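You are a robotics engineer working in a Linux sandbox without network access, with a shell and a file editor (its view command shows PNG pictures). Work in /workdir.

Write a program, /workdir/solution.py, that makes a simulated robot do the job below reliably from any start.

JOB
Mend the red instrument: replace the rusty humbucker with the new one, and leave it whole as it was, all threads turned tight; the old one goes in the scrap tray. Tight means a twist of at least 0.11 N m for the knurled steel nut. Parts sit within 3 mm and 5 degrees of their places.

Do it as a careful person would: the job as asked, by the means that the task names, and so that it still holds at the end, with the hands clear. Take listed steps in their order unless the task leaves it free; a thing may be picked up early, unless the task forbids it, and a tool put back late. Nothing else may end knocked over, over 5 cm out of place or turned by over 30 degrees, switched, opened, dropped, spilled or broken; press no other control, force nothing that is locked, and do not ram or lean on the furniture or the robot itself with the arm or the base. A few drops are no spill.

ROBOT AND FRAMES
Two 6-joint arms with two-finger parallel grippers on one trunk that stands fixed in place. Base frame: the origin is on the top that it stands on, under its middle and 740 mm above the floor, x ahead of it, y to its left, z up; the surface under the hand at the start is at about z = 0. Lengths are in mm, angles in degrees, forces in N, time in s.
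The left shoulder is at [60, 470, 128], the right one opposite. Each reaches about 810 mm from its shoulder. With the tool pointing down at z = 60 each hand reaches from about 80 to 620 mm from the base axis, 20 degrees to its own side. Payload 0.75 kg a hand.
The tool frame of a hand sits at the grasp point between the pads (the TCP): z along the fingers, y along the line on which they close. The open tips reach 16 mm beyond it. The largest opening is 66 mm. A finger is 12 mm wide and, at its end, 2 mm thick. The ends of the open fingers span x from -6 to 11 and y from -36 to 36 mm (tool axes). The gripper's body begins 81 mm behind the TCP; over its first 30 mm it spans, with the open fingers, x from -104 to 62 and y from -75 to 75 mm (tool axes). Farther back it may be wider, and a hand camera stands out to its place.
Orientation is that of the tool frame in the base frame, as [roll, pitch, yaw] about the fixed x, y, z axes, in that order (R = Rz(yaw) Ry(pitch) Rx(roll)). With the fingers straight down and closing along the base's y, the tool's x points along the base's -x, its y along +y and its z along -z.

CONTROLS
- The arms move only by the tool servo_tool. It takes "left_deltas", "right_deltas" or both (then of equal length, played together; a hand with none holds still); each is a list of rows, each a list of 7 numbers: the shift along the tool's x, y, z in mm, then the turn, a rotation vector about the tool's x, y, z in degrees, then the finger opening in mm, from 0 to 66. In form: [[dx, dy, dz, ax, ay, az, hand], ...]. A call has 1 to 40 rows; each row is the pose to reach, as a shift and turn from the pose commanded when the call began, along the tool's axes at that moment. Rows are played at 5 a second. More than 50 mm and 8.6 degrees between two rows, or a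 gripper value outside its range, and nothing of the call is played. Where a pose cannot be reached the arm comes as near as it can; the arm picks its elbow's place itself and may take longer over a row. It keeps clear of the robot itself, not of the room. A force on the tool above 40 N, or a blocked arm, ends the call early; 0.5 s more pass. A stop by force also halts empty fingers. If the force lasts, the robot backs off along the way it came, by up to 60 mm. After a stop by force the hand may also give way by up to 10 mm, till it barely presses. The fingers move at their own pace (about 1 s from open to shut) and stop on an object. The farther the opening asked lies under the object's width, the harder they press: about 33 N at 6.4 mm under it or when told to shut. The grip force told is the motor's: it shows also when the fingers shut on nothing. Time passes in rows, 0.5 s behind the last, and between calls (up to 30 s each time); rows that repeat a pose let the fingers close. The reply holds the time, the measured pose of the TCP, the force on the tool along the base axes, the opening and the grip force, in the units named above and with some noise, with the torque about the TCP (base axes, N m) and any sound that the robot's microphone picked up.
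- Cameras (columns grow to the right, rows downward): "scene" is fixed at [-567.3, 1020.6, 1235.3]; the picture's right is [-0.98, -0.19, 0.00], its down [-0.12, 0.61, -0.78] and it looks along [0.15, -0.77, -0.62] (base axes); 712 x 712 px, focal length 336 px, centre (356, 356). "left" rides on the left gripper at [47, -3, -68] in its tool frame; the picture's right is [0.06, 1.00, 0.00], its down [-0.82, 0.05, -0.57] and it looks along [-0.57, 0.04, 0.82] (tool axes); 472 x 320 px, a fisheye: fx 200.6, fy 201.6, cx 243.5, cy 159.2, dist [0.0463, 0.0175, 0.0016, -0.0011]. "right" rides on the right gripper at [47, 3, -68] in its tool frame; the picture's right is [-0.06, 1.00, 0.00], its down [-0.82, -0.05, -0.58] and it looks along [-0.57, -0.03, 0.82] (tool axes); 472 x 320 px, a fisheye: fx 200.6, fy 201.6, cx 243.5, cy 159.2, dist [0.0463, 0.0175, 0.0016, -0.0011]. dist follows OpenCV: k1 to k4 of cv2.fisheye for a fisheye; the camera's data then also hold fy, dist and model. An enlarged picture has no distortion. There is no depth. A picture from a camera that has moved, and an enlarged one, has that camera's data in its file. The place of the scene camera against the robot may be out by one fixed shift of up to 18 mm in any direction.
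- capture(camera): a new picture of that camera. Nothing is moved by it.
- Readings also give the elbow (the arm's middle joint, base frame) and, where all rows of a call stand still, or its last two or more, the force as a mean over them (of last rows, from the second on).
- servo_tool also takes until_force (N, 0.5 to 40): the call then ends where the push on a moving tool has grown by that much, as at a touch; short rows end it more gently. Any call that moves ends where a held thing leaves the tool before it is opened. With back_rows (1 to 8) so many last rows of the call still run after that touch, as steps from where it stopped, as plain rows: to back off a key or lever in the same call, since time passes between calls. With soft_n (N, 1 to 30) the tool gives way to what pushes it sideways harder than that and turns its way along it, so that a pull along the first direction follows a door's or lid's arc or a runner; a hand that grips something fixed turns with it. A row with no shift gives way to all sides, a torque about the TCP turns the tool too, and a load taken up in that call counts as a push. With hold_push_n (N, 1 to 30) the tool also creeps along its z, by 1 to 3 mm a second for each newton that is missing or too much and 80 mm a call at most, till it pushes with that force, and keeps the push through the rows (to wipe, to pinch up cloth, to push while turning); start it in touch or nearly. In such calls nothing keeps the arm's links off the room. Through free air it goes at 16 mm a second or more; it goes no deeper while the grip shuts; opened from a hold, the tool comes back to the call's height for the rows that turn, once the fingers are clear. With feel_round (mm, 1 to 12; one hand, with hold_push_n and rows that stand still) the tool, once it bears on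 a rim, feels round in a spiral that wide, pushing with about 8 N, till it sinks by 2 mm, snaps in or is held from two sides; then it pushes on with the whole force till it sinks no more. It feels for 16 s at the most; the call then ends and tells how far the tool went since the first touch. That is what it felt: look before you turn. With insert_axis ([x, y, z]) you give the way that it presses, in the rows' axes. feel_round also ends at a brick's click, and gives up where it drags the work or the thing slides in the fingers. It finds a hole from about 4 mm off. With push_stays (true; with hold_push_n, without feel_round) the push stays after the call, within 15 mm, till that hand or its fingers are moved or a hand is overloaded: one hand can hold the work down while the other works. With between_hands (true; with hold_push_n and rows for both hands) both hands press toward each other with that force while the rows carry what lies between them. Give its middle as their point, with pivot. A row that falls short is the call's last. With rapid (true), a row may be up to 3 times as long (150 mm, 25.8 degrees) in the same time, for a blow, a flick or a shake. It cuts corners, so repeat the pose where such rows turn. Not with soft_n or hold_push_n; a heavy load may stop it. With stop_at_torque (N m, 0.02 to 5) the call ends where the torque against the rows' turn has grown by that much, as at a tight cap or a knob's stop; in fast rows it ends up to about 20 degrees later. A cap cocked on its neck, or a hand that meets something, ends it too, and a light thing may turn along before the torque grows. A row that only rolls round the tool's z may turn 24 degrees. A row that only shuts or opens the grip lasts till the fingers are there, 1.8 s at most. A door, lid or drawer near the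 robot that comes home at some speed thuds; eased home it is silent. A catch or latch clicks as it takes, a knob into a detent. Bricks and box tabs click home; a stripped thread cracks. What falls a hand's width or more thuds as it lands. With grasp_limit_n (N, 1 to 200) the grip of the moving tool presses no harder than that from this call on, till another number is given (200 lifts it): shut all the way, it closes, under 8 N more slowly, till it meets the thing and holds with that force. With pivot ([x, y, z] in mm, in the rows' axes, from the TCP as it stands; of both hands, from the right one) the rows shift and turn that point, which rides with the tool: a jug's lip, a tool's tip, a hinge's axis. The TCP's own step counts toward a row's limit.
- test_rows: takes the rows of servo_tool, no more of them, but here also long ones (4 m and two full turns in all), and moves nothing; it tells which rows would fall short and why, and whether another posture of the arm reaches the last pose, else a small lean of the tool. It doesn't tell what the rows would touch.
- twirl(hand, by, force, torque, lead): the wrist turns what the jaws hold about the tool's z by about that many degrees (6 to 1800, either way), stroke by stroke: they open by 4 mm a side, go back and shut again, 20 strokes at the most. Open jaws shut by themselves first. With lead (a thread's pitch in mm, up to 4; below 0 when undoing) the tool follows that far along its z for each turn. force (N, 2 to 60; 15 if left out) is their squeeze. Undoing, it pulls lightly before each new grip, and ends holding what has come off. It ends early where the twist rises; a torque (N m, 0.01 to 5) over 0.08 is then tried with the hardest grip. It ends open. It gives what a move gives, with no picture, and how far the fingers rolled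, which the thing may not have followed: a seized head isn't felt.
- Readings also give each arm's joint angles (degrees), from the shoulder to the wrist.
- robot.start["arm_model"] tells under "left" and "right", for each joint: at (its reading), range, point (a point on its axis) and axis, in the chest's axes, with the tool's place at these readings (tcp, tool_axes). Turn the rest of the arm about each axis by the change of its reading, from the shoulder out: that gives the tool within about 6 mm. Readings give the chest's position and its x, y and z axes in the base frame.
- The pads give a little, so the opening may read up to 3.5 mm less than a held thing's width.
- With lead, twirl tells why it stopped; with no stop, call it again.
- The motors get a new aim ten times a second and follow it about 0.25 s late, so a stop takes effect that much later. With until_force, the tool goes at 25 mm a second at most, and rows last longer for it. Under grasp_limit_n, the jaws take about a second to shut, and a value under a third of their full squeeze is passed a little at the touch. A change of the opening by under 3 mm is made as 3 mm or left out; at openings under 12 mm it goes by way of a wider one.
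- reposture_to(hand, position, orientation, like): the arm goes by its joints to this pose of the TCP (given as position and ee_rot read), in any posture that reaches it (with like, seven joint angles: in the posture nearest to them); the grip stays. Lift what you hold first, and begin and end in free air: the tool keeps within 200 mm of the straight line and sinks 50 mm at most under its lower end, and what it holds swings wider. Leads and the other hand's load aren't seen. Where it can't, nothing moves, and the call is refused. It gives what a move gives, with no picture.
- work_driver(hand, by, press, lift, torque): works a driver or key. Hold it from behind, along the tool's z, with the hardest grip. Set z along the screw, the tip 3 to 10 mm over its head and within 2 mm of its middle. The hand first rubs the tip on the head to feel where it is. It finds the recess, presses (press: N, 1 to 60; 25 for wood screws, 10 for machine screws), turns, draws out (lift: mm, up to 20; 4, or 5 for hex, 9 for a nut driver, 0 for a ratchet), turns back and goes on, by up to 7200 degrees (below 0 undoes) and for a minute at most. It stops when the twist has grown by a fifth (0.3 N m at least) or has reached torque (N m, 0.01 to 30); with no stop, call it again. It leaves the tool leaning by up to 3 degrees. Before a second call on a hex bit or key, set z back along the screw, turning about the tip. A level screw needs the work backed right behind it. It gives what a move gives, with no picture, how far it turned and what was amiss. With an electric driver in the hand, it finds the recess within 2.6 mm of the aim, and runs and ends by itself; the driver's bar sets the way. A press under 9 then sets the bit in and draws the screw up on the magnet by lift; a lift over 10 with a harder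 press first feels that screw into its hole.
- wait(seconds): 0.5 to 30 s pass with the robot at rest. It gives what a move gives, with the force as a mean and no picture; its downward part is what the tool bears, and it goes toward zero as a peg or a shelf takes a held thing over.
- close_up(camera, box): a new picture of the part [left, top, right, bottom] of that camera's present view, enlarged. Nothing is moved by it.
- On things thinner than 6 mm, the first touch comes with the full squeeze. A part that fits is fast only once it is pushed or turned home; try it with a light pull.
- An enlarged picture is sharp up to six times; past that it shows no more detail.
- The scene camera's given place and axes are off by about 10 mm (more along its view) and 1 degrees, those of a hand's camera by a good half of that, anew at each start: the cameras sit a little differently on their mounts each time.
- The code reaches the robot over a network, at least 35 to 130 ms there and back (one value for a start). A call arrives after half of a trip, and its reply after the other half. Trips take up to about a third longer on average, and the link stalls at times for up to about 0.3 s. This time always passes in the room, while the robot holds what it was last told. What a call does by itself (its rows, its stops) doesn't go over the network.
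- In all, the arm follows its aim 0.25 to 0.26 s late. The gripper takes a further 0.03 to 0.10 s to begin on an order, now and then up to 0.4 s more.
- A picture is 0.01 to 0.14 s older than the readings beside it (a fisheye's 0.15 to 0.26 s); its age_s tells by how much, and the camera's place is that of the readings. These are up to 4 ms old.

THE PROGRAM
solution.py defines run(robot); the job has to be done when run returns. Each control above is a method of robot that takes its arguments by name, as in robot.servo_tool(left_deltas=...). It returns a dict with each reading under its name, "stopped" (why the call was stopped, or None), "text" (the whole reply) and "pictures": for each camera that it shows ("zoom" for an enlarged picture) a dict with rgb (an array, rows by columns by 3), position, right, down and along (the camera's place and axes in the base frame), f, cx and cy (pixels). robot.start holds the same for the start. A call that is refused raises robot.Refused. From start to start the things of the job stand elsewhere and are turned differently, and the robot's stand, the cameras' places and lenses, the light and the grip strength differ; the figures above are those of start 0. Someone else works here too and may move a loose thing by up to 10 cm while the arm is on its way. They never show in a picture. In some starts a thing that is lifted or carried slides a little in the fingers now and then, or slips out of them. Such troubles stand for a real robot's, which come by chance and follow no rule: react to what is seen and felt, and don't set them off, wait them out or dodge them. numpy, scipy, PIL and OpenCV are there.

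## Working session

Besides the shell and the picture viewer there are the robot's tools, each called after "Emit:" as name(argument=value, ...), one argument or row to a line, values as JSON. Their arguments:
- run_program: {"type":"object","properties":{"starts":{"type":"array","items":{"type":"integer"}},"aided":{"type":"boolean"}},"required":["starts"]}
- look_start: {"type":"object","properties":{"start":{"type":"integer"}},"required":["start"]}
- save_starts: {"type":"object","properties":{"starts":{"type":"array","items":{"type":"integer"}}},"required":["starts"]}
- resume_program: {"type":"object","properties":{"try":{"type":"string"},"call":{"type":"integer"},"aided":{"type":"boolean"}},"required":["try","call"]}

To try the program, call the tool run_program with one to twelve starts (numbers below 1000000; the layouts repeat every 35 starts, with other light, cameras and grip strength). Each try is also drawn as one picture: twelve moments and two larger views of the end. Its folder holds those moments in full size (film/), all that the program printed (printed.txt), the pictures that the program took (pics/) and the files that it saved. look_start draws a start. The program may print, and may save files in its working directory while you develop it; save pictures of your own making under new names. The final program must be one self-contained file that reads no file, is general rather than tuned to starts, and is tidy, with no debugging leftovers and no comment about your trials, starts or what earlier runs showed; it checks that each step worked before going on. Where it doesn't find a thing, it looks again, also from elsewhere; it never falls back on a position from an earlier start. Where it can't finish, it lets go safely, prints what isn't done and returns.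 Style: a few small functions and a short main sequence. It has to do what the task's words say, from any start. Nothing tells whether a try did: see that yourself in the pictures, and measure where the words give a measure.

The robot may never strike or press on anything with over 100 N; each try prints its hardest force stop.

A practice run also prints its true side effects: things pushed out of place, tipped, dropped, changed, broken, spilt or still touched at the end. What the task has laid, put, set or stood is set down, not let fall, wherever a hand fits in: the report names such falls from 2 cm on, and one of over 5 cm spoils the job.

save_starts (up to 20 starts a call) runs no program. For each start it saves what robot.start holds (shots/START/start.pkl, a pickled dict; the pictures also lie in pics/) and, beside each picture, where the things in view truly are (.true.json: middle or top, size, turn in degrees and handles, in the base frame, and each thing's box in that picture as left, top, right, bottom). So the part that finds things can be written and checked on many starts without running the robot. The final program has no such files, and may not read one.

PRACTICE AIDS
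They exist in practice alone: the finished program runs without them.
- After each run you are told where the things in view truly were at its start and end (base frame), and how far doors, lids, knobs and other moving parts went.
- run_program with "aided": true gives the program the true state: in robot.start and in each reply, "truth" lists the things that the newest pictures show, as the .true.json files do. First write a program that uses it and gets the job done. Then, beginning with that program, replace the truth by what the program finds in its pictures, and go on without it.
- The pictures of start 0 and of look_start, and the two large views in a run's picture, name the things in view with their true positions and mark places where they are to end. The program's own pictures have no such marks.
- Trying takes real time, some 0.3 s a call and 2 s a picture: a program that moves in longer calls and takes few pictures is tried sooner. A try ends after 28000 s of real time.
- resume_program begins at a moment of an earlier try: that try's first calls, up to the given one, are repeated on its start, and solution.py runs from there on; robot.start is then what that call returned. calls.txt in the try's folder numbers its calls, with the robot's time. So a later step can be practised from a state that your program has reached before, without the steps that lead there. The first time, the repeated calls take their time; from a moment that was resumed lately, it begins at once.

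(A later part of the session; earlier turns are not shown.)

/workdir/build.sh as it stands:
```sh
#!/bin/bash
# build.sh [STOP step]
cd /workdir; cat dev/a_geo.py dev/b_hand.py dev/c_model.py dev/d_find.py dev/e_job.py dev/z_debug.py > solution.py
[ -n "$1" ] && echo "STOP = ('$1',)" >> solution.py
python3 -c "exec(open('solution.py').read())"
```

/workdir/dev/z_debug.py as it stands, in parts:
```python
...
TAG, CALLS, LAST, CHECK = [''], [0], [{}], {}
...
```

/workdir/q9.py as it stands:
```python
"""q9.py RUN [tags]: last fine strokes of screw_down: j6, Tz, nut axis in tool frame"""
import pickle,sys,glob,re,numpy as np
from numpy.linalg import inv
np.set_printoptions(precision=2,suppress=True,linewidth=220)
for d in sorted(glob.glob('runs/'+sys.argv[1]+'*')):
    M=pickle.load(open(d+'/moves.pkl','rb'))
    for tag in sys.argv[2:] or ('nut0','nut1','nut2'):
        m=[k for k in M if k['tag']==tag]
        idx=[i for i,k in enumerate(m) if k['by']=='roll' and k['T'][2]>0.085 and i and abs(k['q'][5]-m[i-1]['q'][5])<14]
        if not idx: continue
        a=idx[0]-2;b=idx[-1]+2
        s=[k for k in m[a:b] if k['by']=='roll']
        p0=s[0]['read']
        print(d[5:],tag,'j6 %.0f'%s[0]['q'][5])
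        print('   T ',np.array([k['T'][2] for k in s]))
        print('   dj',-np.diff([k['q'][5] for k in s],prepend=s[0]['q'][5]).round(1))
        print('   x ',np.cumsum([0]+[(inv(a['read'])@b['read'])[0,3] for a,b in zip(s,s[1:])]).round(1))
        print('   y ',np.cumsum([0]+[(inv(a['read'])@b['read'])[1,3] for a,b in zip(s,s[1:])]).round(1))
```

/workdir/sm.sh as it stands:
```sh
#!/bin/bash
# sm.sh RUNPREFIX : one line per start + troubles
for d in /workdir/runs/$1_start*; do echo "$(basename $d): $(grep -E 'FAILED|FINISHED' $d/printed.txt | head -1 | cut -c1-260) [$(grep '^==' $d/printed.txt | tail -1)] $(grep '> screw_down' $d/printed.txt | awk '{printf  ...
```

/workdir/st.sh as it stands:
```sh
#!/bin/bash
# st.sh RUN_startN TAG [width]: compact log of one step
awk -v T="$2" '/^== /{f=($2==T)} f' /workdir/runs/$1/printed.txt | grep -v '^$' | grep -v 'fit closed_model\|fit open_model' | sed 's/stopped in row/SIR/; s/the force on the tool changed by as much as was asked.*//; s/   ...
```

```bash
cd /workdir && ./sm.sh 048; ./st.sh 048_start16 new 130 | awk '/tune/{f=1} f' | grep -v '> fix\|fit '; ./st.sh 048_start16 refit 130 | grep -v '> fix\|fit '; ./st.sh 048_start16 nut0 130 | grep -v '> fix\|fit ' | head -45
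```

```text
048_start16: FINISHED [== nut1 call 742] 0.185  0 snaps 
 > tune right sag [-0.01 -0.98 -1.16 0. 0.3 0.02] friction [0.14 0.94 0.36 0.12 0.18 0.14]
 r travel [360.6 -26.2 107.8] miss [-0.2 -0.5 0.8] [ 0.3 -0.1 0.1] gap 37.4 c520 
 > see_held True [-0.95 -0.03 -0.6 -0.11 -0.64 0.01]
 r feel [360.5 -26.2 89.9] miss [1. 0.4 3.2] [ 0.5 -0.3 0. ] gap 37.4 c524 
 r home_in [360. -25.9 89.9] miss [0.3 0.5 1.4] [ 0.4 -0.3 -0. ] gap 37.4 c525 
 > see_held True [-0.96 -0.07 -0.58 -0.04 -0.64 0.04]
 r home_in [360.6 -26.1 85.9] miss [ 0.2 -1.2 -1.9] [-0.3 0.2 0.1] gap 37.4 c529 
 r home_in [360.5 -26.2 85.9] miss [0.1 0.9 0.6] [ 0.2 -0.2 -0.1] gap 37.4 c530 
 r home_in [360.5 -26.1 85.9] miss [-1. -1.4 -2.9] [-0.3 0.3 0. ] gap 37.4 c531 
 r home_in [360.6 -26.1 85.9] miss [-0.7 -0.9 -1.7] [-0.3 0.2 -0. ] gap 37.4 c532 
 r home_in [360.6 -26.2 85.9] miss [-0.2 0.2 -1.3] [ 0. 0.1 -0. ] gap 37.4 c533 
 > see_held True [-0.98 -0.01 -0.55 -0.14 -0.64 0.01]
 r home_in [360.5 -26.2 79. ] miss [-0.8 -0.4 -2.1] [-0.1 0.3 0. ] gap 37.4 c537 
 r home_in [360.5 -26.2 79. ] miss [-0.4 0.1 -0.4] [0.1 0.1 0. ] gap 37.4 c538 
 > see_held True [-0.5 0.18 -1.02 -0.54 -0.16 -0.17]
 r home_in [360.7 -26.2 71.5] miss [-0.2 -0. 1.6] [-0. -0.3 -0.2] gap 37.4 c540 
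 > see_held True [-0.38 0.25 -1.1 -0.68 -0.06 -0.2 ]
 r feel [360.7 -26.2 67.4] miss [ 0. -0.2 -3.2] [ 0.1 -0.2 -0.1] gap 37.4 c543 SIR 3 (right hand): 
 r feel [360.7 -26.2 67.4] miss [-0.2 -0.5 -2.3] [-0.1 -0.2 -0.3] gap 37.4 c544 
 r press at [360.9 -25.6 71.7] j6 -54.5 F [3.8, 5.7, 7.1] Tz 0.01 gap 37.4 c546 
 > see_held True [-0.4 0.25 -1.1 -0.68 -0.07 -0.21]
 r grip at [361.3 -25.3 73.1] j6 -54.5 F [0.7, 1.0, 1.1] Tz -0.03 gap 48.4 c548 
 r release [361.4 -25. 113.1] miss [-0.5 -0.4 -1. ] [ 0. 0.1 -0. ] gap 48.4 c549 
 > check_seated new humbucker [ 0.46 -0.04 -0.13 -0.11 -0.86 -0.04]
 r rise [361.7 -25. 136. ] miss [-1.2 -1.4 2.1] [ 0.3 -0.2 -0. ] gap 48.4 c553 
 r travel [ 232.7 -140.7 170. ] miss [ 1. -1.4 -6.6] [-0.6 0.4 -0.3] gap 66.1 c554 
 > tune right sag [-0.06 -0.79 -0.49 0.09 0.1 -0.02] friction [0.16 0.69 0.49 0.15 0.18 0.18]
 r travel [ 232.7 -140.7 170. ] miss [-0.2 -0.6 1.1] [-0. -0.1 0.2] gap 66.1 c560 
 l travel [427.8 -15. 133.9] miss [4. 1. 2.3] [-0.1 0.1 0.5] gap 11.0 c564 
 > tune left sag [-0.01 -1.16 -0.74 0.28 -0.01 0.26] friction [0.09 0.86 0.53 0.18 0.18 0.21]
 l travel [427.8 -15. 121.2] miss [ 1.7 1.8 -0. ] [ 0. 0. -0.1] gap 11.0 c570 
 > see_held True [-1.85 0.6 0.29 -0.47 0.04 0.44]
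 l feel [427. -13.7 102. ] miss [1.3 1.4 2. ] [-0.2 0. 0.3] gap 11.0 c572 
 > see_held True [-2.15 1. -0. -0.63 0.02 0.25]
 l home_in [426.7 -13.9 97.5] miss [0.6 0.3 1. ] [ 0. -0. -0.1] gap 11.0 c574 
 l home_in [426.7 -14.1 97.2] miss [ 0.8 -0.8 0.4] [-0.2 -0.2 0.2] gap 11.0 c575 
 l home_in [426.9 -14. 97.5] miss [0.6 0.6 0.2] [ 0.1 -0.1 0.2] gap 11.0 c576 
 > see_held True [-2.8 0.93 0.21 -0.64 -0.12 0.3 ]
 l home_in [426.8 -13.4 90.4] miss [-1. -1.1 2. ] [-0.2 0. -0.3] gap 11.0 c578 
 l home_in [426.8 -13.5 90.2] miss [-0.4 1. -2. ] [0.1 0.1 0. ] gap 11.0 c579 
 l home_in [426.5 -13.7 90.2] miss [-0.3 0.9 -1.9] [ 0.2 0.1 -0. ] gap 11.0 c580 
 l home_in [426.8 -13.6 90.2] miss [0.8 0. 0.5] [-0.1 -0.1 -0.1] gap 11.0 c581 
 > see_held True [-2.44 0.95 0.13 -0.6 -0.09 0.17]
 l home_in [426.7 -13.8 83.6] miss [1.2 0.2 1.6] [ 0. -0.3 0.3] gap 11.0 c583 
 l home_in [426.7 -14. 83.3] miss [-0. 1. -4.5] [ 0.1 -0.1 -0. ] gap 11.0 c584 
 l home_in [426.7 -13.9 83.5] miss [-0. 0.2 1. ] [0.1 0. 0. ] gap 11.0 c585 
 > see_held True [-2.53 1.09 0.11 -0.65 -0.08 0.13]
 l home_in [426.6 -13.8 76.5] miss [ 0.1 -0.3 2.8] [-0.2 -0.2 -0.1] gap 11.0 c587 
 l home_in [426.5 -14.1 75.9] miss [-0.5 1. -1.6] [0.3 0.2 0.1] gap 11.0 c588 
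 l home_in [426.4 -14.4 76.1] miss [ 0.1 -1.2 1.5] [-0.2 -0.3 -0.2] gap 11.0 c589 
 > see_held True [-2.6 1.03 0.05 -0.62 -0.11 0.05]
 l feel [426.6 -13.8 67.5] miss [-0. 0.3 -2.7] [ 0.3 -0.3 0.1] gap 11.0 c591 
 l press at [426.9 -14.2 70.3] j6 -53.5 F [1.1, -0.1, 6.0] Tz -0.07 gap 11.0 c593 
 > see_held True [-2.83 1.49 0.2 -0.7 -0.14 0.05]
 l grip at [426.8 -14.7 72.8] j6 -53.3 F [-4.9, 5.4, -0.5] Tz 0.05 gap 22.0 c595 
 l release [427.9 5.5 107.3] miss [-0.2 0.2 1.3] [-0.3 -0.5 -0.1] gap 22.0 c596 
 > check_seated scratch plate [ 0.36 -0.33 1.15 0.32 -0.12 0.25]
== nut0 call 597
 r travel [ 300. -280. 220.] miss [ 1.1 -0.2 -2.3] [-0.2 0.3 -0. ] gap 66.1 c598 
 r travel [ 300. -280. 220.] miss [-0.6 -0.2 0.6] [-0.2 -0.2 -0. ] gap 66.1 c599 
 > choose_grasp [219.1 126.7 0.9 -2.7 2.2] [ 0. 0. 0. 0. 0. -0.] 28.0
 l rise [427.6 6.5 133.8] miss [-0.7 1.2 -2.1] [ 0.1 -0.2 -0.3] gap 22.0 c601 
 l travel [222. 125.9 136. ] miss [ 1.8 -2.4 -4.8] [ 0.6 -0.3 -0.3] gap 28.1 c602 
 > tune left sag [-0.02 -0.94 -0.12 0.15 -0.19 -0.13] friction [0.15 0.65 0.49 0.12 0.18 0.17]
 l travel [222. 125.9 78.8] miss [ 1.1 -1.5 -0.4] [ 0.2 -0.1 0. ] gap 28.1 c608 
 l travel [221.1 121.8 32. ] miss [ 0.9 -1.4 -0.1] [-0.2 -0.2 0.2] gap 28.1 c610 
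 l feel [219.3 121.8 17.7] miss [1.4 0.3 1.4] [ 0.1 -0.2 0.1] gap 28.1 c612 
 l home_in [218.9 121.7 16.5] miss [-0. -0.1 0.2] [ 0.1 -0.1 0.2] gap 28.1 c613 
 l home_in [219.3 121.8 17.7] miss [ 0.8 -0.1 1.3] [-0. 0. 0.2] gap 28.1 c614 
 l grip at [218.3 121.3 16.3] j6 67.0 F [-0.7, -1.8, 0.1] Tz -0.05 gap 16.2 c615 
 l take [218.3 121.3 46.3] miss [0.3 0. 0.2] [-0.1 -0.2 0.1] gap 16.2 c616 
 > see_held True [-0.87 0.08 -1.23 -0.12 -0.21 -0.05]
 l rise [218.1 121.4 136. ] miss [-1.1 0. 1.1] [ 0.1 0.1 -0.1] gap 16.2 c618 
 l travel [272.9 53.5 136. ] miss [1.1 2.1 1.9] [-0.1 -0. 0.1] gap 16.2 c619 
 l travel [272.9 53.5 115.8] miss [ 1.2 -0. 2.2] [-0.1 -0. 0. ] gap 16.2 c620 
 > see_held True [-0.87 0.15 -1.27 -0.45 -0.22 -0.05]
 l feel [272.9 53.5 97.7] miss [ 0.8 0.1 -1.4] [0.1 0.1 0.2] gap 16.2 c624 
 > see_held True [-0.78 0.12 -1.44 -0.33 -0.2 -0.05]
 l feel [273. 53.5 93.6] miss [ 0.2 -0.8 0.8] [0.1 0.2 0.1] gap 16.2 c628 
 l home_in [273.1 53.6 93.6] miss [0. 0.1 0. ] [-0. 0. 0.] gap 16.2 c629 
 > see_held True [-0.72 0.1 -1.51 -0.14 -0.01 -0.05]
 l home_in [273. 53.5 86.5] miss [ 0.2 -1.3 0.9] [ 0.2 -0.1 -0.1] gap 16.2 c633 
 l home_in [273.3 53.7 86.5] miss [-1.1 1.7 -1.6] [ 0.3 0.3 -0.1] gap 16.2 c634 
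 l home_in [273. 53.6 86.5] miss [ 0.4 -1.8 2.1] [-0.2 -0.1 -0.1] gap 16.2 c635 
 l home_in [273.3 53.8 86.5] miss [-0.2 -0.8 0.3] [-0.2 -0. 0. ] gap 16.2 c636 
 l home_in [272.9 53.6 86.5] miss [-0.3 0.6 0. ] [ 0.1 0.1 -0.2] gap 16.2 c637 
 > see_held True [-0.76 0.14 -1.49 -0.44 -0.18 -0.04]
 l home_in [273. 53.5 79.5] miss [ 0.1 -0.3 1.7] [-0.2 -0.2 0. ] gap 16.2 c639 
 > see_held True [-0.82 0.16 -1.41 -0.54 -0.32 -0.01]
 l feel [273. 53.5 72.6] miss [-0.8 -0.3 -0.8] [-0.2 -0. -0. ] gap 16.2 c642 SIR 4 (left hand): 
 l feel [273. 53.5 72.6] miss [-1. 0.3 -0.8] [ 0.2 0.2 -0.1] gap 16.2 c643 
 l press at [273.9 53.2 73.5] j6 65.8 F [2.2, -4.1, 7.6] Tz 0.01 gap 16.2 c645 
 > see_held True [-0.83 0.21 -1.24 -1.06 0.42 -0.07]
 l grip at [274.2 53.2 73.8] j6 65.8 F [0.4, 0.4, 0.8] Tz -0.03 gap 28.4 c647 
 l roll at [274.1 52.8 73.9] j6 164.8 F [-0.1, -0.3, -0.7] Tz -0.02 gap 28.4 c648 
 l grip at [274. 51.9 74. ] j6 164.9 F [0.2, -0.7, 0.3] Tz 0.03 gap 16.2 c649 
 l roll at [274.5 52.2 73.4] j6 -164.6 F [-0.6, -0.5, 0.3] Tz -0.02 gap 15.7 c650 
 l grip at [275.1 51.7 73.7] j6 -164.6 F [0.3, -0.1, 0.4] Tz 0.01 gap 27.8 c651 
 l roll at [275.5 51. 73.9] j6 164.6 F [0.4, -0.8, -0.6] Tz -0.01 gap 27.8 c652 
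 l home_in [274.5 53.3 74. ] miss [-1.1 -0.1 0.1] [ 0.2 0.2 -0.3] gap 27.8 c653 
 l home_in [274.7 53. 73.8] miss [-1.1 -0.4 -0.1] [ 0.1 -0.1 0.1] gap 27.8 c654 
 l home_in [274.4 53.3 74. ] miss [-0.3 0.2 -0. ] [ 0.1 0.2 -0.3] gap 27.8 c655 
```

```bash
cd /workdir && ./build.sh
```

```text
(no output)
```

Emit:
run_program(
  starts=[28,7,20,14,23,29,4,10,12,13,17,19],
  aided=true,
)

```text
start 28: the program ran to its end; ended at 1478 s after 1268 calls; force stops 0; side effects: none; picture: runs/049_start28/film.png
truly, at the start (base frame, mm): new humbucker middle [94.0, -134.0, 14.0], turned 3.0 degrees; scratch plate middle [349.0, 17.0, 58.0], turned -90.0 degrees; knurled steel nut middle [277.0, 65.0, 56.0], turned -90.0 degrees; knurled steel nut middle [270.0, 15.0, 56.0], turned -90.0 degrees; knurled steel nut middle [266.0, -33.0, 56.0], turned -90.0 degrees; dome knob middle [277.0, 65.0, 71.0], turned -90.0 degrees; dome knob middle [270.0, 15.0, 71.0], turned -90.0 degrees; rusty humbucker middle [366.0, -13.0, 50.0], turned -90.0 degrees; scrap tray top [297.0, -423.0, 4.0], turned -90.0 degrees; scrap tray middle [297.0, -423.0, 15.0], turned -90.0 degrees; leaflet middle [627.0, -79.0, 133.0], turned -91.0 degrees; bass tuner middle [202.0, 325.0, 28.0], turned -92.0 degrees; folded teal t-shirt middle [324.0, -648.0, 31.0], turned -89.0 degrees; folded teal t-shirt middle [327.0, -644.0, 10.0], turned -91.0 degrees
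truly, at the end (base frame, mm): new humbucker middle [367.0, -12.0, 50.0], turned 90.0 degrees; scratch plate middle [349.0, 16.0, 58.0], turned -90.0 degrees; knurled steel nut middle [277.0, 65.0, 56.0], turned -146.0 degrees; knurled steel nut middle [270.0, 15.0, 56.0], turned -106.0 degrees; knurled steel nut middle [266.0, -33.0, 56.0], turned -89.0 degrees; dome knob middle [277.0, 65.0, 71.0], turned -91.0 degrees; dome knob middle [270.0, 15.0, 71.0], turned -89.0 degrees; rusty humbucker middle [281.0, -425.0, 18.0], turned 179.0 degrees; scrap tray top [297.0, -423.0, 4.0], turned -90.0 degrees; bass tuner middle [202.0, 325.0, 28.0], turned -92.0 degrees; scrap tray middle [297.0, -423.0, 15.0], turned -90.0 degrees; bass tuner middle [204.0, 440.0, 28.0], turned -88.0 degrees; bass neck middle [415.0, 566.0, 13.0], turned -90.0 degrees; bass tuner middle [201.0, 555.0, 28.0], turned -94.0 degrees; leaflet middle [627.0, -79.0, 133.0], turned -91.0 degrees; folded teal t-shirt middle [324.0, -648.0, 31.0], turned -89.0 degrees

start 7: the program ran to its end; ended at 1506 s after 1144 calls; force stops 0; side effects: none; picture: runs/049_start7/film.png
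truly, at the start (base frame, mm): new humbucker middle [124.0, -293.0, 14.0], turned 105.0 degrees; scratch plate middle [349.0, 17.0, 58.0], turned -90.0 degrees; knurled steel nut middle [277.0, 65.0, 56.0], turned -90.0 degrees; knurled steel nut middle [270.0, 15.0, 56.0], turned -90.0 degrees; knurled steel nut middle [266.0, -33.0, 56.0], turned -90.0 degrees; dome knob middle [277.0, 65.0, 71.0], turned -90.0 degrees; dome knob middle [270.0, 15.0, 71.0], turned -90.0 degrees; rusty humbucker middle [366.0, -13.0, 50.0], turned -90.0 degrees; scrap tray top [527.0, -414.0, 4.0], turned -91.0 degrees; scrap tray middle [527.0, -414.0, 15.0], turned -91.0 degrees; leaflet middle [610.0, -68.0, 133.0], turned -90.0 degrees; folded teal t-shirt middle [324.0, -648.0, 31.0], turned -89.0 degrees; folded teal t-shirt middle [327.0, -644.0, 10.0], turned -91.0 degrees; bass tuner middle [202.0, 325.0, 28.0], turned -92.0 degrees
truly, at the end (base frame, mm): new humbucker middle [366.0, -13.0, 50.0], turned 90.0 degrees; scratch plate middle [349.0, 17.0, 58.0], turned -89.0 degrees; knurled steel nut middle [277.0, 65.0, 56.0], turned -83.0 degrees; knurled steel nut middle [270.0, 15.0, 56.0], turned -104.0 degrees; knurled steel nut middle [266.0, -33.0, 56.0], turned -88.0 degrees; dome knob middle [277.0, 65.0, 71.0], turned -91.0 degrees; dome knob middle [270.0, 15.0, 71.0], turned -91.0 degrees; rusty humbucker middle [515.0, -417.0, 18.0], turned 178.0 degrees; scrap tray top [527.0, -414.0, 4.0], turned -91.0 degrees; bass tuner middle [202.0, 325.0, 28.0], turned -92.0 degrees; bass tuner middle [204.0, 440.0, 28.0], turned -88.0 degrees; scrap tray middle [527.0, -414.0, 15.0], turned -91.0 degrees; bass neck middle [415.0, 566.0, 13.0], turned -90.0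 degrees; bass tuner middle [201.0, 555.0, 28.0], turned -94.0 degrees; leaflet middle [610.0, -68.0, 133.0], turned -90.0 degrees; folded teal t-shirt middle [324.0, -648.0, 31.0], turned -89.0 degrees

start 20: the program ran to its end; ended at 1541 s after 1181 calls; force stops 0; side effects: none; picture: runs/049_start20/film.png
truly, at the start (base frame, mm): new humbucker middle [122.0, -244.0, 14.0], turned 13.0 degrees; scratch plate middle [349.0, 17.0, 58.0], turned -90.0 degrees; knurled steel nut middle [277.0, 65.0, 56.0], turned -90.0 degrees; knurled steel nut middle [270.0, 15.0, 56.0], turned -90.0 degrees; knurled steel nut middle [266.0, -33.0, 56.0], turned -90.0 degrees; dome knob middle [277.0, 65.0, 71.0], turned -90.0 degrees; dome knob middle [270.0, 15.0, 71.0], turned -90.0 degrees; rusty humbucker middle [366.0, -13.0, 50.0], turned -90.0 degrees; scrap tray top [355.0, -352.0, 4.0], turned 168.0 degrees; leaflet middle [610.0, -57.0, 133.0], turned -93.0 degrees; scrap tray middle [355.0, -352.0, 15.0], turned 168.0 degrees; bass tuner middle [202.0, 325.0, 28.0], turned -92.0 degrees
truly, at the end (base frame, mm): new humbucker middle [367.0, -13.0, 50.0], turned 90.0 degrees; scratch plate middle [349.0, 16.0, 58.0], turned -90.0 degrees; knurled steel nut middle [277.0, 65.0, 56.0], turned -147.0 degrees; knurled steel nut middle [270.0, 15.0, 56.0], turned -89.0 degrees; knurled steel nut middle [266.0, -33.0, 56.0], turned -92.0 degrees; dome knob middle [277.0, 65.0, 71.0], turned -91.0 degrees; dome knob middle [270.0, 15.0, 71.0], turned -88.0 degrees; rusty humbucker middle [346.0, -349.0, 18.0], turned 168.0 degrees; scrap tray top [356.0, -352.0, 4.0], turned 168.0 degrees; scrap tray middle [356.0, -352.0, 15.0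], turned 168.0 degrees; bass tuner middle [202.0, 325.0, 28.0], turned -92.0 degrees; bass tuner middle [204.0, 440.0, 28.0], turned -88.0 degrees; bass neck middle [415.0, 566.0, 13.0], turned -90.0 degrees; bass tuner middle [201.0, 555.0, 28.0], turned -94.0 degrees; leaflet middle [610.0, -57.0, 133.0], turned -93.0 degrees; folded teal t-shirt middle [324.0, -648.0, 31.0], turned -89.0 degrees

start 14: the program ran to its end; ended at 1435 s after 1190 calls; force stops 0; side effects: none; picture: runs/049_start14/film.png
truly, at the start (base frame, mm): new humbucker middle [197.0, -245.0, 14.0], turned -88.0 degrees; scratch plate middle [349.0, 17.0, 58.0], turned -90.0 degrees; knurled steel nut middle [277.0, 65.0, 56.0], turned -90.0 degrees; knurled steel nut middle [270.0, 15.0, 56.0], turned -90.0 degrees; knurled steel nut middle [266.0, -33.0, 56.0], turned -90.0 degrees; dome knob middle [277.0, 65.0, 71.0], turned -90.0 degrees; dome knob middle [270.0, 15.0, 71.0], turned -90.0 degrees; rusty humbucker middle [366.0, -13.0, 50.0], turned -90.0 degrees; scrap tray top [368.0, -344.0, 4.0], turned -68.0 degrees; scrap tray middle [368.0, -344.0, 15.0], turned -68.0 degrees; leaflet middle [628.0, -214.0, 133.0], turned -92.0 degrees; bass tuner middle [202.0, 325.0, 28.0], turned -92.0 degrees; folded teal t-shirt middle [324.0, -648.0, 31.0], turned -89.0 degrees; folded teal t-shirt middle [327.0, -644.0, 10.0], turned -91.0 degrees
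truly, at the end (base frame, mm): new humbucker middle [366.0, -13.0, 50.0], turned -90.0 degrees; scratch plate middle [350.0, 16.0, 58.0], turned -90.0 degrees; knurled steel nut middle [277.0, 65.0, 56.0], turned -140.0 degrees; knurled steel nut middle [270.0, 15.0, 56.0], turned -138.0 degrees; knurled steel nut middle [266.0, -33.0, 56.0], turned -87.0 degrees; dome knob middle [277.0, 65.0, 71.0], turned -93.0 degrees; dome knob middle [270.0, 15.0, 71.0], turned -76.0 degrees; rusty humbucker middle [356.0, -351.0, 18.0], turned -158.0 degrees; scrap tray top [368.0, -344.0, 4.0], turned -68.0 degrees; scrap tray middle [368.0, -344.0, 15.0], turned -68.0 degrees; bass tuner middle [202.0, 325.0, 28.0], turned -92.0 degrees; bass tuner middle [204.0, 440.0, 28.0], turned -88.0 degrees; leaflet middle [628.0, -214.0, 133.0], turned -92.0 degrees; bass neck middle [415.0, 566.0, 13.0], turned -90.0 degrees; bass tuner middle [201.0, 555.0, 28.0], turned -94.0 degrees; folded teal t-shirt middle [324.0, -648.0, 31.0], turned -89.0 degrees

start 23: the program ran to its end; ended at 1523 s after 1170 calls; force stops 0; side effects: none; picture: runs/049_start23/film.png
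truly, at the start (base frame, mm): new humbucker middle [178.0, -193.0, 14.0], turned -15.0 degrees; scratch plate middle [349.0, 17.0, 58.0], turned -90.0 degrees; knurled steel nut middle [277.0, 65.0, 56.0], turned -90.0 degrees; knurled steel nut middle [270.0, 15.0, 56.0], turned -90.0 degrees; knurled steel nut middle [266.0, -33.0, 56.0], turned -90.0 degrees; dome knob middle [277.0, 65.0, 71.0], turned -90.0 degrees; dome knob middle [270.0, 15.0, 71.0], turned -90.0 degrees; rusty humbucker middle [366.0, -13.0, 50.0], turned -90.0 degrees; scrap tray top [377.0, -407.0, 4.0], turned -102.0 degrees; leaflet middle [612.0, -87.0, 133.0], turned -93.0 degrees; scrap tray middle [377.0, -407.0, 15.0], turned -102.0 degrees; bass tuner middle [202.0, 325.0, 28.0], turned -92.0 degrees
truly, at the end (base frame, mm): new humbucker middle [366.0, -13.0, 50.0], turned -90.0 degrees; scratch plate middle [350.0, 16.0, 58.0], turned -90.0 degrees; knurled steel nut middle [277.0, 65.0, 56.0], turned -47.0 degrees; knurled steel nut middle [270.0, 15.0, 56.0], turned -86.0 degrees; knurled steel nut middle [266.0, -33.0, 56.0], turned -101.0 degrees; dome knob middle [277.0, 65.0, 71.0], turned -88.0 degrees; dome knob middle [270.0, 15.0, 71.0], turned -86.0 degrees; rusty humbucker middle [369.0, -403.0, 18.0], turned 169.0 degrees; scrap tray top [377.0, -407.0, 4.0], turned -102.0 degrees; bass tuner middle [202.0, 325.0, 28.0], turned -92.0 degrees; scrap tray middle [377.0, -407.0, 15.0], turned -102.0 degrees; bass tuner middle [204.0, 440.0, 28.0], turned -88.0 degrees; bass neck middle [415.0, 566.0, 13.0], turned -90.0 degrees; leaflet middle [612.0, -87.0, 133.0], turned -93.0 degrees; bass tuner middle [201.0, 555.0, 28.0], turned -94.0 degrees; folded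 teal t-shirt middle [324.0, -648.0, 31.0], turned -89.0 degrees

start 29: the program ran to its end; ended at 646 s after 488 calls; force stops 0; side effects: scratch plate is still touched; picture: runs/049_start29/film.png
truly, at the start (base frame, mm): new humbucker middle [157.0, -212.0, 14.0], turned -102.0 degrees; scratch plate middle [349.0, 17.0, 58.0], turned -90.0 degrees; knurled steel nut middle [277.0, 65.0, 56.0], turned -90.0 degrees; knurled steel nut middle [270.0, 15.0, 56.0], turned -90.0 degrees; knurled steel nut middle [266.0, -33.0, 56.0], turned -90.0 degrees; dome knob middle [277.0, 65.0, 71.0], turned -90.0 degrees; dome knob middle [270.0, 15.0, 71.0], turned -90.0 degrees; rusty humbucker middle [366.0, -13.0, 50.0], turned -90.0 degrees; scrap tray top [371.0, -356.0, 4.0], turned -75.0 degrees; scrap tray middle [371.0, -356.0, 15.0], turned -75.0 degrees; leaflet middle [611.0, -205.0, 133.0], turned -86.0 degrees; bass tuner middle [202.0, 325.0, 28.0], turned -92.0 degrees; folded teal t-shirt middle [324.0, -648.0, 31.0], turned -89.0 degrees; folded teal t-shirt middle [327.0, -644.0, 10.0], turned -91.0 degrees
truly, at the end (base frame, mm): new humbucker middle [157.0, -212.0, 14.0], turned -102.0 degrees; scratch plate middle [311.0, 227.0, 121.0], turned -90.0 degrees; knurled steel nut middle [216.0, 114.0, 4.0], turned -72.0 degrees; dome knob middle [247.0, 174.0, 9.0], turned -90.0 degrees; dome knob middle [208.0, 207.0, 9.0], turned -90.0 degrees; rusty humbucker middle [360.0, 1.0, 68.0], turned -90.0 degrees; scrap tray top [371.0, -356.0, 4.0], turned -75.0 degrees; leaflet middle [611.0, -205.0, 133.0], turned -86.0 degrees; bass tuner middle [202.0, 325.0, 28.0], turned -92.0 degrees; scrap tray middle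 [371.0, -356.0, 15.0], turned -75.0 degrees; bass tuner middle [204.0, 440.0, 28.0], turned -88.0 degrees; bass neck middle [415.0, 566.0, 13.0], turned -90.0 degrees; bass tuner middle [201.0, 555.0, 28.0], turned -94.0 degrees

start 4: the program ran to its end; ended at 1358 s after 1081 calls; force stops 0; side effects: none; picture: runs/049_start4/film.png
truly, at the start (base frame, mm): new humbucker middle [174.0, -270.0, 14.0], turned -154.0 degrees; scratch plate middle [349.0, 17.0, 58.0], turned -90.0 degrees; knurled steel nut middle [277.0, 65.0, 56.0], turned -90.0 degrees; knurled steel nut middle [270.0, 15.0, 56.0], turned -90.0 degrees; knurled steel nut middle [266.0, -33.0, 56.0], turned -90.0 degrees; dome knob middle [277.0, 65.0, 71.0], turned -90.0 degrees; dome knob middle [270.0, 15.0, 71.0], turned -90.0 degrees; rusty humbucker middle [366.0, -13.0, 50.0], turned -90.0 degrees; scrap tray top [332.0, -386.0, 4.0], turned -172.0 degrees; bass tuner middle [204.0, 440.0, 28.0], turned -88.0 degrees; scrap tray middle [332.0, -386.0, 15.0], turned -172.0 degrees; bass neck middle [415.0, 566.0, 13.0], turned -90.0 degrees; bass tuner middle [201.0, 555.0, 28.0], turned -94.0 degrees; bass tuner middle [202.0, 325.0, 28.0], turned -92.0 degrees; bass tuner middle [204.0, 670.0, 28.0], turned -87.0 degrees
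truly, at the end (base frame, mm): new humbucker middle [366.0, -13.0, 50.0], turned -90.0 degrees; scratch plate middle [350.0, 16.0, 58.0], turned -90.0 degrees; knurled steel nut middle [277.0, 65.0, 56.0], turned -56.0 degrees; knurled steel nut middle [270.0, 15.0, 56.0], turned -90.0 degrees; knurled steel nut middle [266.0, -33.0, 56.0], turned -81.0 degrees; dome knob middle [277.0, 65.0, 71.0], turned -88.0 degrees; dome knob middle [270.0, 15.0, 71.0], turned -88.0 degrees; rusty humbucker middle [319.0, -388.0, 18.0], turned -173.0 degrees; scrap tray top [332.0, -386.0, 4.0], turned -172.0 degrees; scrap tray middle [332.0, -386.0, 15.0], turned -172.0 degrees; bass tuner middle [202.0, 325.0, 28.0], turned -92.0 degrees; bass tuner middle [204.0, 440.0, 28.0], turned -88.0 degrees; bass neck middle [415.0, 566.0, 13.0], turned -90.0 degrees; bass tuner middle [201.0, 555.0, 28.0], turned -94.0 degrees; leaflet middle [617.0, -41.0, 133.0], turned -93.0 degrees; folded teal t-shirt middle [324.0, -648.0, 31.0], turned -89.0 degrees

start 10: the program ran to its end; ended at 1546 s after 1185 calls; force stops 0; side effects: none; picture: runs/049_start10/film.png
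truly, at the start (base frame, mm): new humbucker middle [190.0, -351.0, 14.0], turned -70.0 degrees; scratch plate middle [349.0, 17.0, 58.0], turned -90.0 degrees; knurled steel nut middle [277.0, 65.0, 56.0], turned -90.0 degrees; knurled steel nut middle [270.0, 15.0, 56.0], turned -90.0 degrees; knurled steel nut middle [266.0, -33.0, 56.0], turned -90.0 degrees; dome knob middle [277.0, 65.0, 71.0], turned -90.0 degrees; dome knob middle [270.0, 15.0, 71.0], turned -90.0 degrees; rusty humbucker middle [366.0, -13.0, 50.0], turned -90.0 degrees; scrap tray top [377.0, -356.0, 4.0], turned -100.0 degrees; scrap tray middle [377.0, -356.0, 15.0], turned -100.0 degrees; leaflet middle [608.0, -133.0, 133.0], turned -89.0 degrees; bass tuner middle [202.0, 325.0, 28.0], turned -92.0 degrees
truly, at the end (base frame, mm): new humbucker middle [366.0, -13.0, 50.0], turned -90.0 degrees; scratch plate middle [349.0, 16.0, 58.0], turned -90.0 degrees; knurled steel nut middle [277.0, 65.0, 56.0], turned -106.0 degrees; knurled steel nut middle [270.0, 15.0, 56.0], turned -88.0 degrees; knurled steel nut middle [266.0, -33.0, 56.0], turned -88.0 degrees; dome knob middle [277.0, 65.0, 71.0], turned -127.0 degrees; dome knob middle [270.0, 15.0, 71.0], turned -89.0 degrees; rusty humbucker middle [367.0, -352.0, 18.0], turned 170.0 degrees; scrap tray top [377.0, -356.0, 4.0], turned -100.0 degrees; scrap tray middle [377.0, -356.0, 15.0], turned -100.0 degrees; bass tuner middle [202.0, 325.0, 28.0], turned -92.0 degrees; bass tuner middle [204.0, 440.0, 28.0], turned -88.0 degrees; leaflet middle [608.0, -133.0, 133.0], turned -89.0 degrees; bass neck middle [415.0, 566.0, 13.0], turned -90.0 degrees; bass tuner middle [201.0, 555.0, 28.0], turned -94.0 degrees; folded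 teal t-shirt middle [324.0, -648.0, 31.0], turned -89.0 degrees

start 12: the program ran to its end; ended at 1040 s after 920 calls; force stops 0; side effects: none; picture: runs/049_start12/film.png
truly, at the start (base frame, mm): new humbucker middle [214.0, -368.0, 14.0], turned -77.0 degrees; scratch plate middle [349.0, 17.0, 58.0], turned -90.0 degrees; knurled steel nut middle [277.0, 65.0, 56.0], turned -90.0 degrees; knurled steel nut middle [270.0, 15.0, 56.0], turned -90.0 degrees; knurled steel nut middle [266.0, -33.0, 56.0], turned -90.0 degrees; dome knob middle [277.0, 65.0, 71.0], turned -90.0 degrees; dome knob middle [270.0, 15.0, 71.0], turned -90.0 degrees; rusty humbucker middle [366.0, -13.0, 50.0], turned -90.0 degrees; scrap tray top [377.0, -353.0, 4.0], turned -67.0 degrees; scrap tray middle [377.0, -353.0, 15.0], turned -67.0 degrees; leaflet middle [618.0, -163.0, 133.0], turned -86.0 degrees; bass tuner middle [202.0, 325.0, 28.0], turned -92.0 degrees; folded teal t-shirt middle [324.0, -648.0, 31.0], turned -89.0 degrees; folded teal t-shirt middle [327.0, -644.0, 10.0], turned -91.0 degrees
truly, at the end (base frame, mm): new humbucker middle [214.0, -368.0, 14.0], turned -77.0 degrees; scratch plate middle [349.0, 17.0, 58.0], turned -90.0 degrees; knurled steel nut middle [277.0, 65.0, 56.0], turned -90.0 degrees; knurled steel nut middle [270.0, 15.0, 56.0], turned -90.0 degrees; knurled steel nut middle [266.0, -33.0, 56.0], turned -90.0 degrees; dome knob middle [152.0, 183.0, 10.0], turned 93.0 degrees; dome knob middle [212.0, 185.0, 10.0], turned -87.0 degrees; rusty humbucker middle [366.0, -13.0, 50.0], turned -90.0 degrees; scrap tray top [377.0, -353.0, 4.0], turned -67.0 degrees; bass tuner middle [202.0, 325.0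, 28.0], turned -92.0 degrees; scrap tray middle [377.0, -353.0, 15.0], turned -67.0 degrees; bass tuner middle [204.0, 440.0, 28.0], turned -88.0 degrees; leaflet middle [618.0, -163.0, 133.0], turned -86.0 degrees; bass tuner middle [201.0, 555.0, 28.0], turned -94.0 degrees; folded teal t-shirt middle [324.0, -648.0, 31.0], turned -89.0 degrees; folded teal t-shirt middle [327.0, -644.0, 10.0], turned -91.0 degrees

start 13: the program ran to its end; ended at 1451 s after 1154 calls; force stops 0; side effects: none; picture: runs/049_start13/film.png
truly, at the start (base frame, mm): new humbucker middle [294.0, -349.0, 14.0], turned 15.0 degrees; scratch plate middle [349.0, 17.0, 58.0], turned -90.0 degrees; knurled steel nut middle [277.0, 65.0, 56.0], turned -90.0 degrees; knurled steel nut middle [270.0, 15.0, 56.0], turned -90.0 degrees; knurled steel nut middle [266.0, -33.0, 56.0], turned -90.0 degrees; dome knob middle [277.0, 65.0, 71.0], turned -90.0 degrees; dome knob middle [270.0, 15.0, 71.0], turned -90.0 degrees; rusty humbucker middle [366.0, -13.0, 50.0], turned -90.0 degrees; scrap tray top [431.0, -416.0, 4.0], turned -88.0 degrees; scrap tray middle [431.0, -416.0, 15.0], turned -88.0 degrees; leaflet middle [597.0, -64.0, 133.0], turned -87.0 degrees; bass tuner middle [202.0, 325.0, 28.0], turned -92.0 degrees; folded teal t-shirt middle [324.0, -648.0, 31.0], turned -89.0 degrees; folded teal t-shirt middle [327.0, -644.0, 10.0], turned -91.0 degrees
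truly, at the end (base frame, mm): new humbucker middle [366.0, -13.0, 50.0], turned 90.0 degrees; scratch plate middle [350.0, 17.0, 58.0], turned -90.0 degrees; knurled steel nut middle [277.0, 65.0, 56.0], turned -86.0 degrees; knurled steel nut middle [270.0, 15.0, 56.0], turned -85.0 degrees; knurled steel nut middle [266.0, -33.0, 56.0], turned -88.0 degrees; dome knob middle [277.0, 65.0, 71.0], turned -88.0 degrees; dome knob middle [270.0, 15.0, 71.0], turned -89.0 degrees; rusty humbucker middle [418.0, -416.0, 18.0], turned -178.0 degrees; scrap tray top [431.0, -416.0, 4.0], turned -88.0 degrees; bass tuner middle [202.0, 325.0, 28.0], turned -92.0 degrees; scrap tray middle [431.0, -416.0, 15.0], turned -88.0 degrees; bass tuner middle [204.0, 440.0, 28.0], turned -88.0 degrees; bass neck middle [415.0, 566.0, 13.0], turned -90.0 degrees; bass tuner middle [201.0, 555.0, 28.0], turned -94.0 degrees; leaflet middle [597.0, -64.0, 133.0], turned -87.0 degrees; folded teal t-shirt middle [324.0, -648.0, 31.0], turned -89.0 degrees

start 17: the program ran to its end; ended at 1508 s after 1202 calls; force stops 0; side effects: none; picture: runs/049_start17/film.png
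truly, at the start (base frame, mm): new humbucker middle [150.0, -329.0, 14.0], turned -108.0 degrees; scratch plate middle [349.0, 17.0, 58.0], turned -90.0 degrees; knurled steel nut middle [277.0, 65.0, 56.0], turned -90.0 degrees; knurled steel nut middle [270.0, 15.0, 56.0], turned -90.0 degrees; knurled steel nut middle [266.0, -33.0, 56.0], turned -90.0 degrees; dome knob middle [277.0, 65.0, 71.0], turned -90.0 degrees; dome knob middle [270.0, 15.0, 71.0], turned -90.0 degrees; rusty humbucker middle [366.0, -13.0, 50.0], turned -90.0 degrees; scrap tray top [343.0, -373.0, 4.0], turned -65.0 degrees; scrap tray middle [343.0, -373.0, 15.0], turned -65.0 degrees; leaflet middle [602.0, -61.0, 133.0], turned -82.0 degrees; bass tuner middle [202.0, 325.0, 28.0], turned -92.0 degrees; folded teal t-shirt middle [324.0, -648.0, 31.0], turned -89.0 degrees; folded teal t-shirt middle [327.0, -644.0, 10.0], turned -91.0 degrees
truly, at the end (base frame, mm): new humbucker middle [366.0, -12.0, 50.0], turned -90.0 degrees; scratch plate middle [349.0, 18.0, 58.0], turned -90.0 degrees; knurled steel nut middle [277.0, 65.0, 56.0], turned -91.0 degrees; knurled steel nut middle [270.0, 15.0, 56.0], turned -61.0 degrees; knurled steel nut middle [266.0, -33.0, 56.0], turned -52.0 degrees; dome knob middle [277.0, 65.0, 71.0], turned -90.0 degrees; dome knob middle [270.0, 15.0, 71.0], turned -96.0 degrees; rusty humbucker middle [332.0, -382.0, 18.0], turned -156.0 degrees; scrap tray top [343.0, -373.0, 4.0], turned -65.0 degrees; scrap tray middle [343.0, -373.0, 15.0], turned -65.0 degrees; bass tuner middle [202.0, 325.0, 28.0], turned -92.0 degrees; bass tuner middle [204.0, 440.0, 28.0], turned -88.0 degrees; bass neck middle [415.0, 566.0, 13.0], turned -90.0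 degrees; bass tuner middle [201.0, 555.0, 28.0], turned -94.0 degrees; leaflet middle [602.0, -61.0, 133.0], turned -82.0 degrees; folded teal t-shirt middle [324.0, -648.0, 31.0], turned -89.0 degrees

start 19: the program ran to its end; ended at 1412 s after 1096 calls; force stops 0; side effects: none; picture: runs/049_start19/film.png
truly, at the start (base frame, mm): new humbucker middle [193.0, -292.0, 14.0], turned -137.0 degrees; scratch plate middle [349.0, 17.0, 58.0], turned -90.0 degrees; knurled steel nut middle [266.0, -33.0, 56.0], turned -90.0 degrees; dome knob middle [277.0, 65.0, 71.0], turned -90.0 degrees; dome knob middle [270.0, 15.0, 71.0], turned -90.0 degrees; rusty humbucker middle [366.0, -13.0, 50.0], turned -90.0 degrees; scrap tray top [410.0, -386.0, 4.0], turned -97.0 degrees; scrap tray middle [410.0, -386.0, 15.0], turned -97.0 degrees; leaflet middle [617.0, -127.0, 133.0], turned -85.0 degrees; folded teal t-shirt middle [324.0, -648.0, 31.0], turned -89.0 degrees; folded teal t-shirt middle [327.0, -644.0, 10.0], turned -91.0 degrees; bass tuner middle [202.0, 325.0, 28.0], turned -92.0 degrees
truly, at the end (base frame, mm): new humbucker middle [366.0, -13.0, 50.0], turned -90.0 degrees; scratch plate middle [349.0, 16.0, 58.0], turned -90.0 degrees; knurled steel nut middle [277.0, 65.0, 56.0], turned -144.0 degrees; knurled steel nut middle [270.0, 15.0, 56.0], turned -132.0 degrees; knurled steel nut middle [266.0, -33.0, 56.0], turned -89.0 degrees; dome knob middle [277.0, 65.0, 71.0], turned -88.0 degrees; dome knob middle [270.0, 15.0, 71.0], turned -89.0 degrees; rusty humbucker middle [404.0, -383.0, 18.0], turned 176.0 degrees; scrap tray top [410.0, -386.0, 4.0], turned -97.0 degrees; bass tuner middle [202.0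, 325.0, 28.0], turned -92.0 degrees; scrap tray middle [410.0, -386.0, 15.0], turned -97.0 degrees; bass tuner middle [204.0, 440.0, 28.0], turned -88.0 degrees; bass neck middle [415.0, 566.0, 13.0], turned -90.0 degrees; leaflet middle [617.0, -127.0, 133.0], turned -85.0 degrees; bass tuner middle [201.0, 555.0, 28.0], turned -94.0 degrees; folded teal t-shirt middle [324.0, -648.0, 31.0], turned -89.0 degrees
```

```bash
cd /workdir && ./sm.sh 049 2>&1 | cut -c1-220 | head -120
```

```text
049_start10: FINISHED [== clear call 1177] 0.185 0.210 0.205  2 snaps heard: pop heard: pop 
      1     knob0 Trying again: the knob is not where it was
      1     knob0  > fix False
049_start12: FAILED pull1 the knob got away again and again || 6.02 times; it has an f, cx and cy of its own ['run', 'carry_out', 'pull_knob', 'take_off', 'handle'] [== pull1 call 94]  0 snaps heard: pop heard: pop 
      2     pull1 Trying again: the knob slipped out of the fingers
      2     pull1  > fix False
      1     pull1 Trying again: the knob is not where it was set down
      2     pull1  > fix False
      1     pull1 Trying again: the knob is not where it was
      2     pull1  > fix False
      1     pull1 Trying again: the knob is not where it was
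      1     pull1  > fix False
      1     pull1 Trying again: the knob is not where it was
      2     pull1  > fix False
      1     pull1 Trying again: the knob is not where it was
      1     pull1  > fix False
      1     pull1 Trying again: the knob is not where it was
      1     pull1  > fix False
      1     pull1 Trying again: the knob is not where it was
      2     pull1  > fix False
      1     pull1 Trying again: the knob is not where it was
049_start13: FINISHED [== clear call 1146] 0.190 0.185 0.190  2 snaps heard: pop heard: pop 
049_start14: FINISHED [== clear call 1182] 0.200 0.185 0.185  2 snaps heard: pop heard: pop 
      1     supplies  > fix False
      1     nut0 Trying again: the nut is not where it was
049_start17: FINISHED [== clear call 1199] 0.190 0.195 0.190  2 snaps heard: pop heard: pop 
      1     knob1 Trying again: the knob is not where it was
049_start19: FINISHED [== clear call 1088] 0.195 0.185 0.190  2 snaps heard: pop heard: pop 
049_start20: FINISHED [== clear call 1173] 0.190 0.195 0.190  2 snaps heard: pop heard: pop 
049_start23: FINISHED [== clear call 1162] 0.185 0.185 0.195  2 snaps heard: pop heard: pop 
049_start28: FINISHED [== clear call 1260] 0.175 0.185 0.185  2 snaps heard: pop heard: pop 
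049_start29: FAILED scrap the rusty humbucker is nowhere to be seen || 1.31 times; it has an f, cx and cy of its own ['run', 'carry_out', 'scrap_rusty', 'handle', 'g', 'search'] [== scrap call 382]  0 snaps heard: pop he
      1     scrap Trying again: the rusty humbucker slipped out of the fingers
049_start4: FINISHED [== clear call 1073] 0.210 0.205 0.190  2 snaps heard: pop heard: pop 
049_start7: FINISHED [== clear call 1141] 0.195 0.190 0.195  2 snaps heard: pop heard: pop 
      1     supplies  > fix False
```

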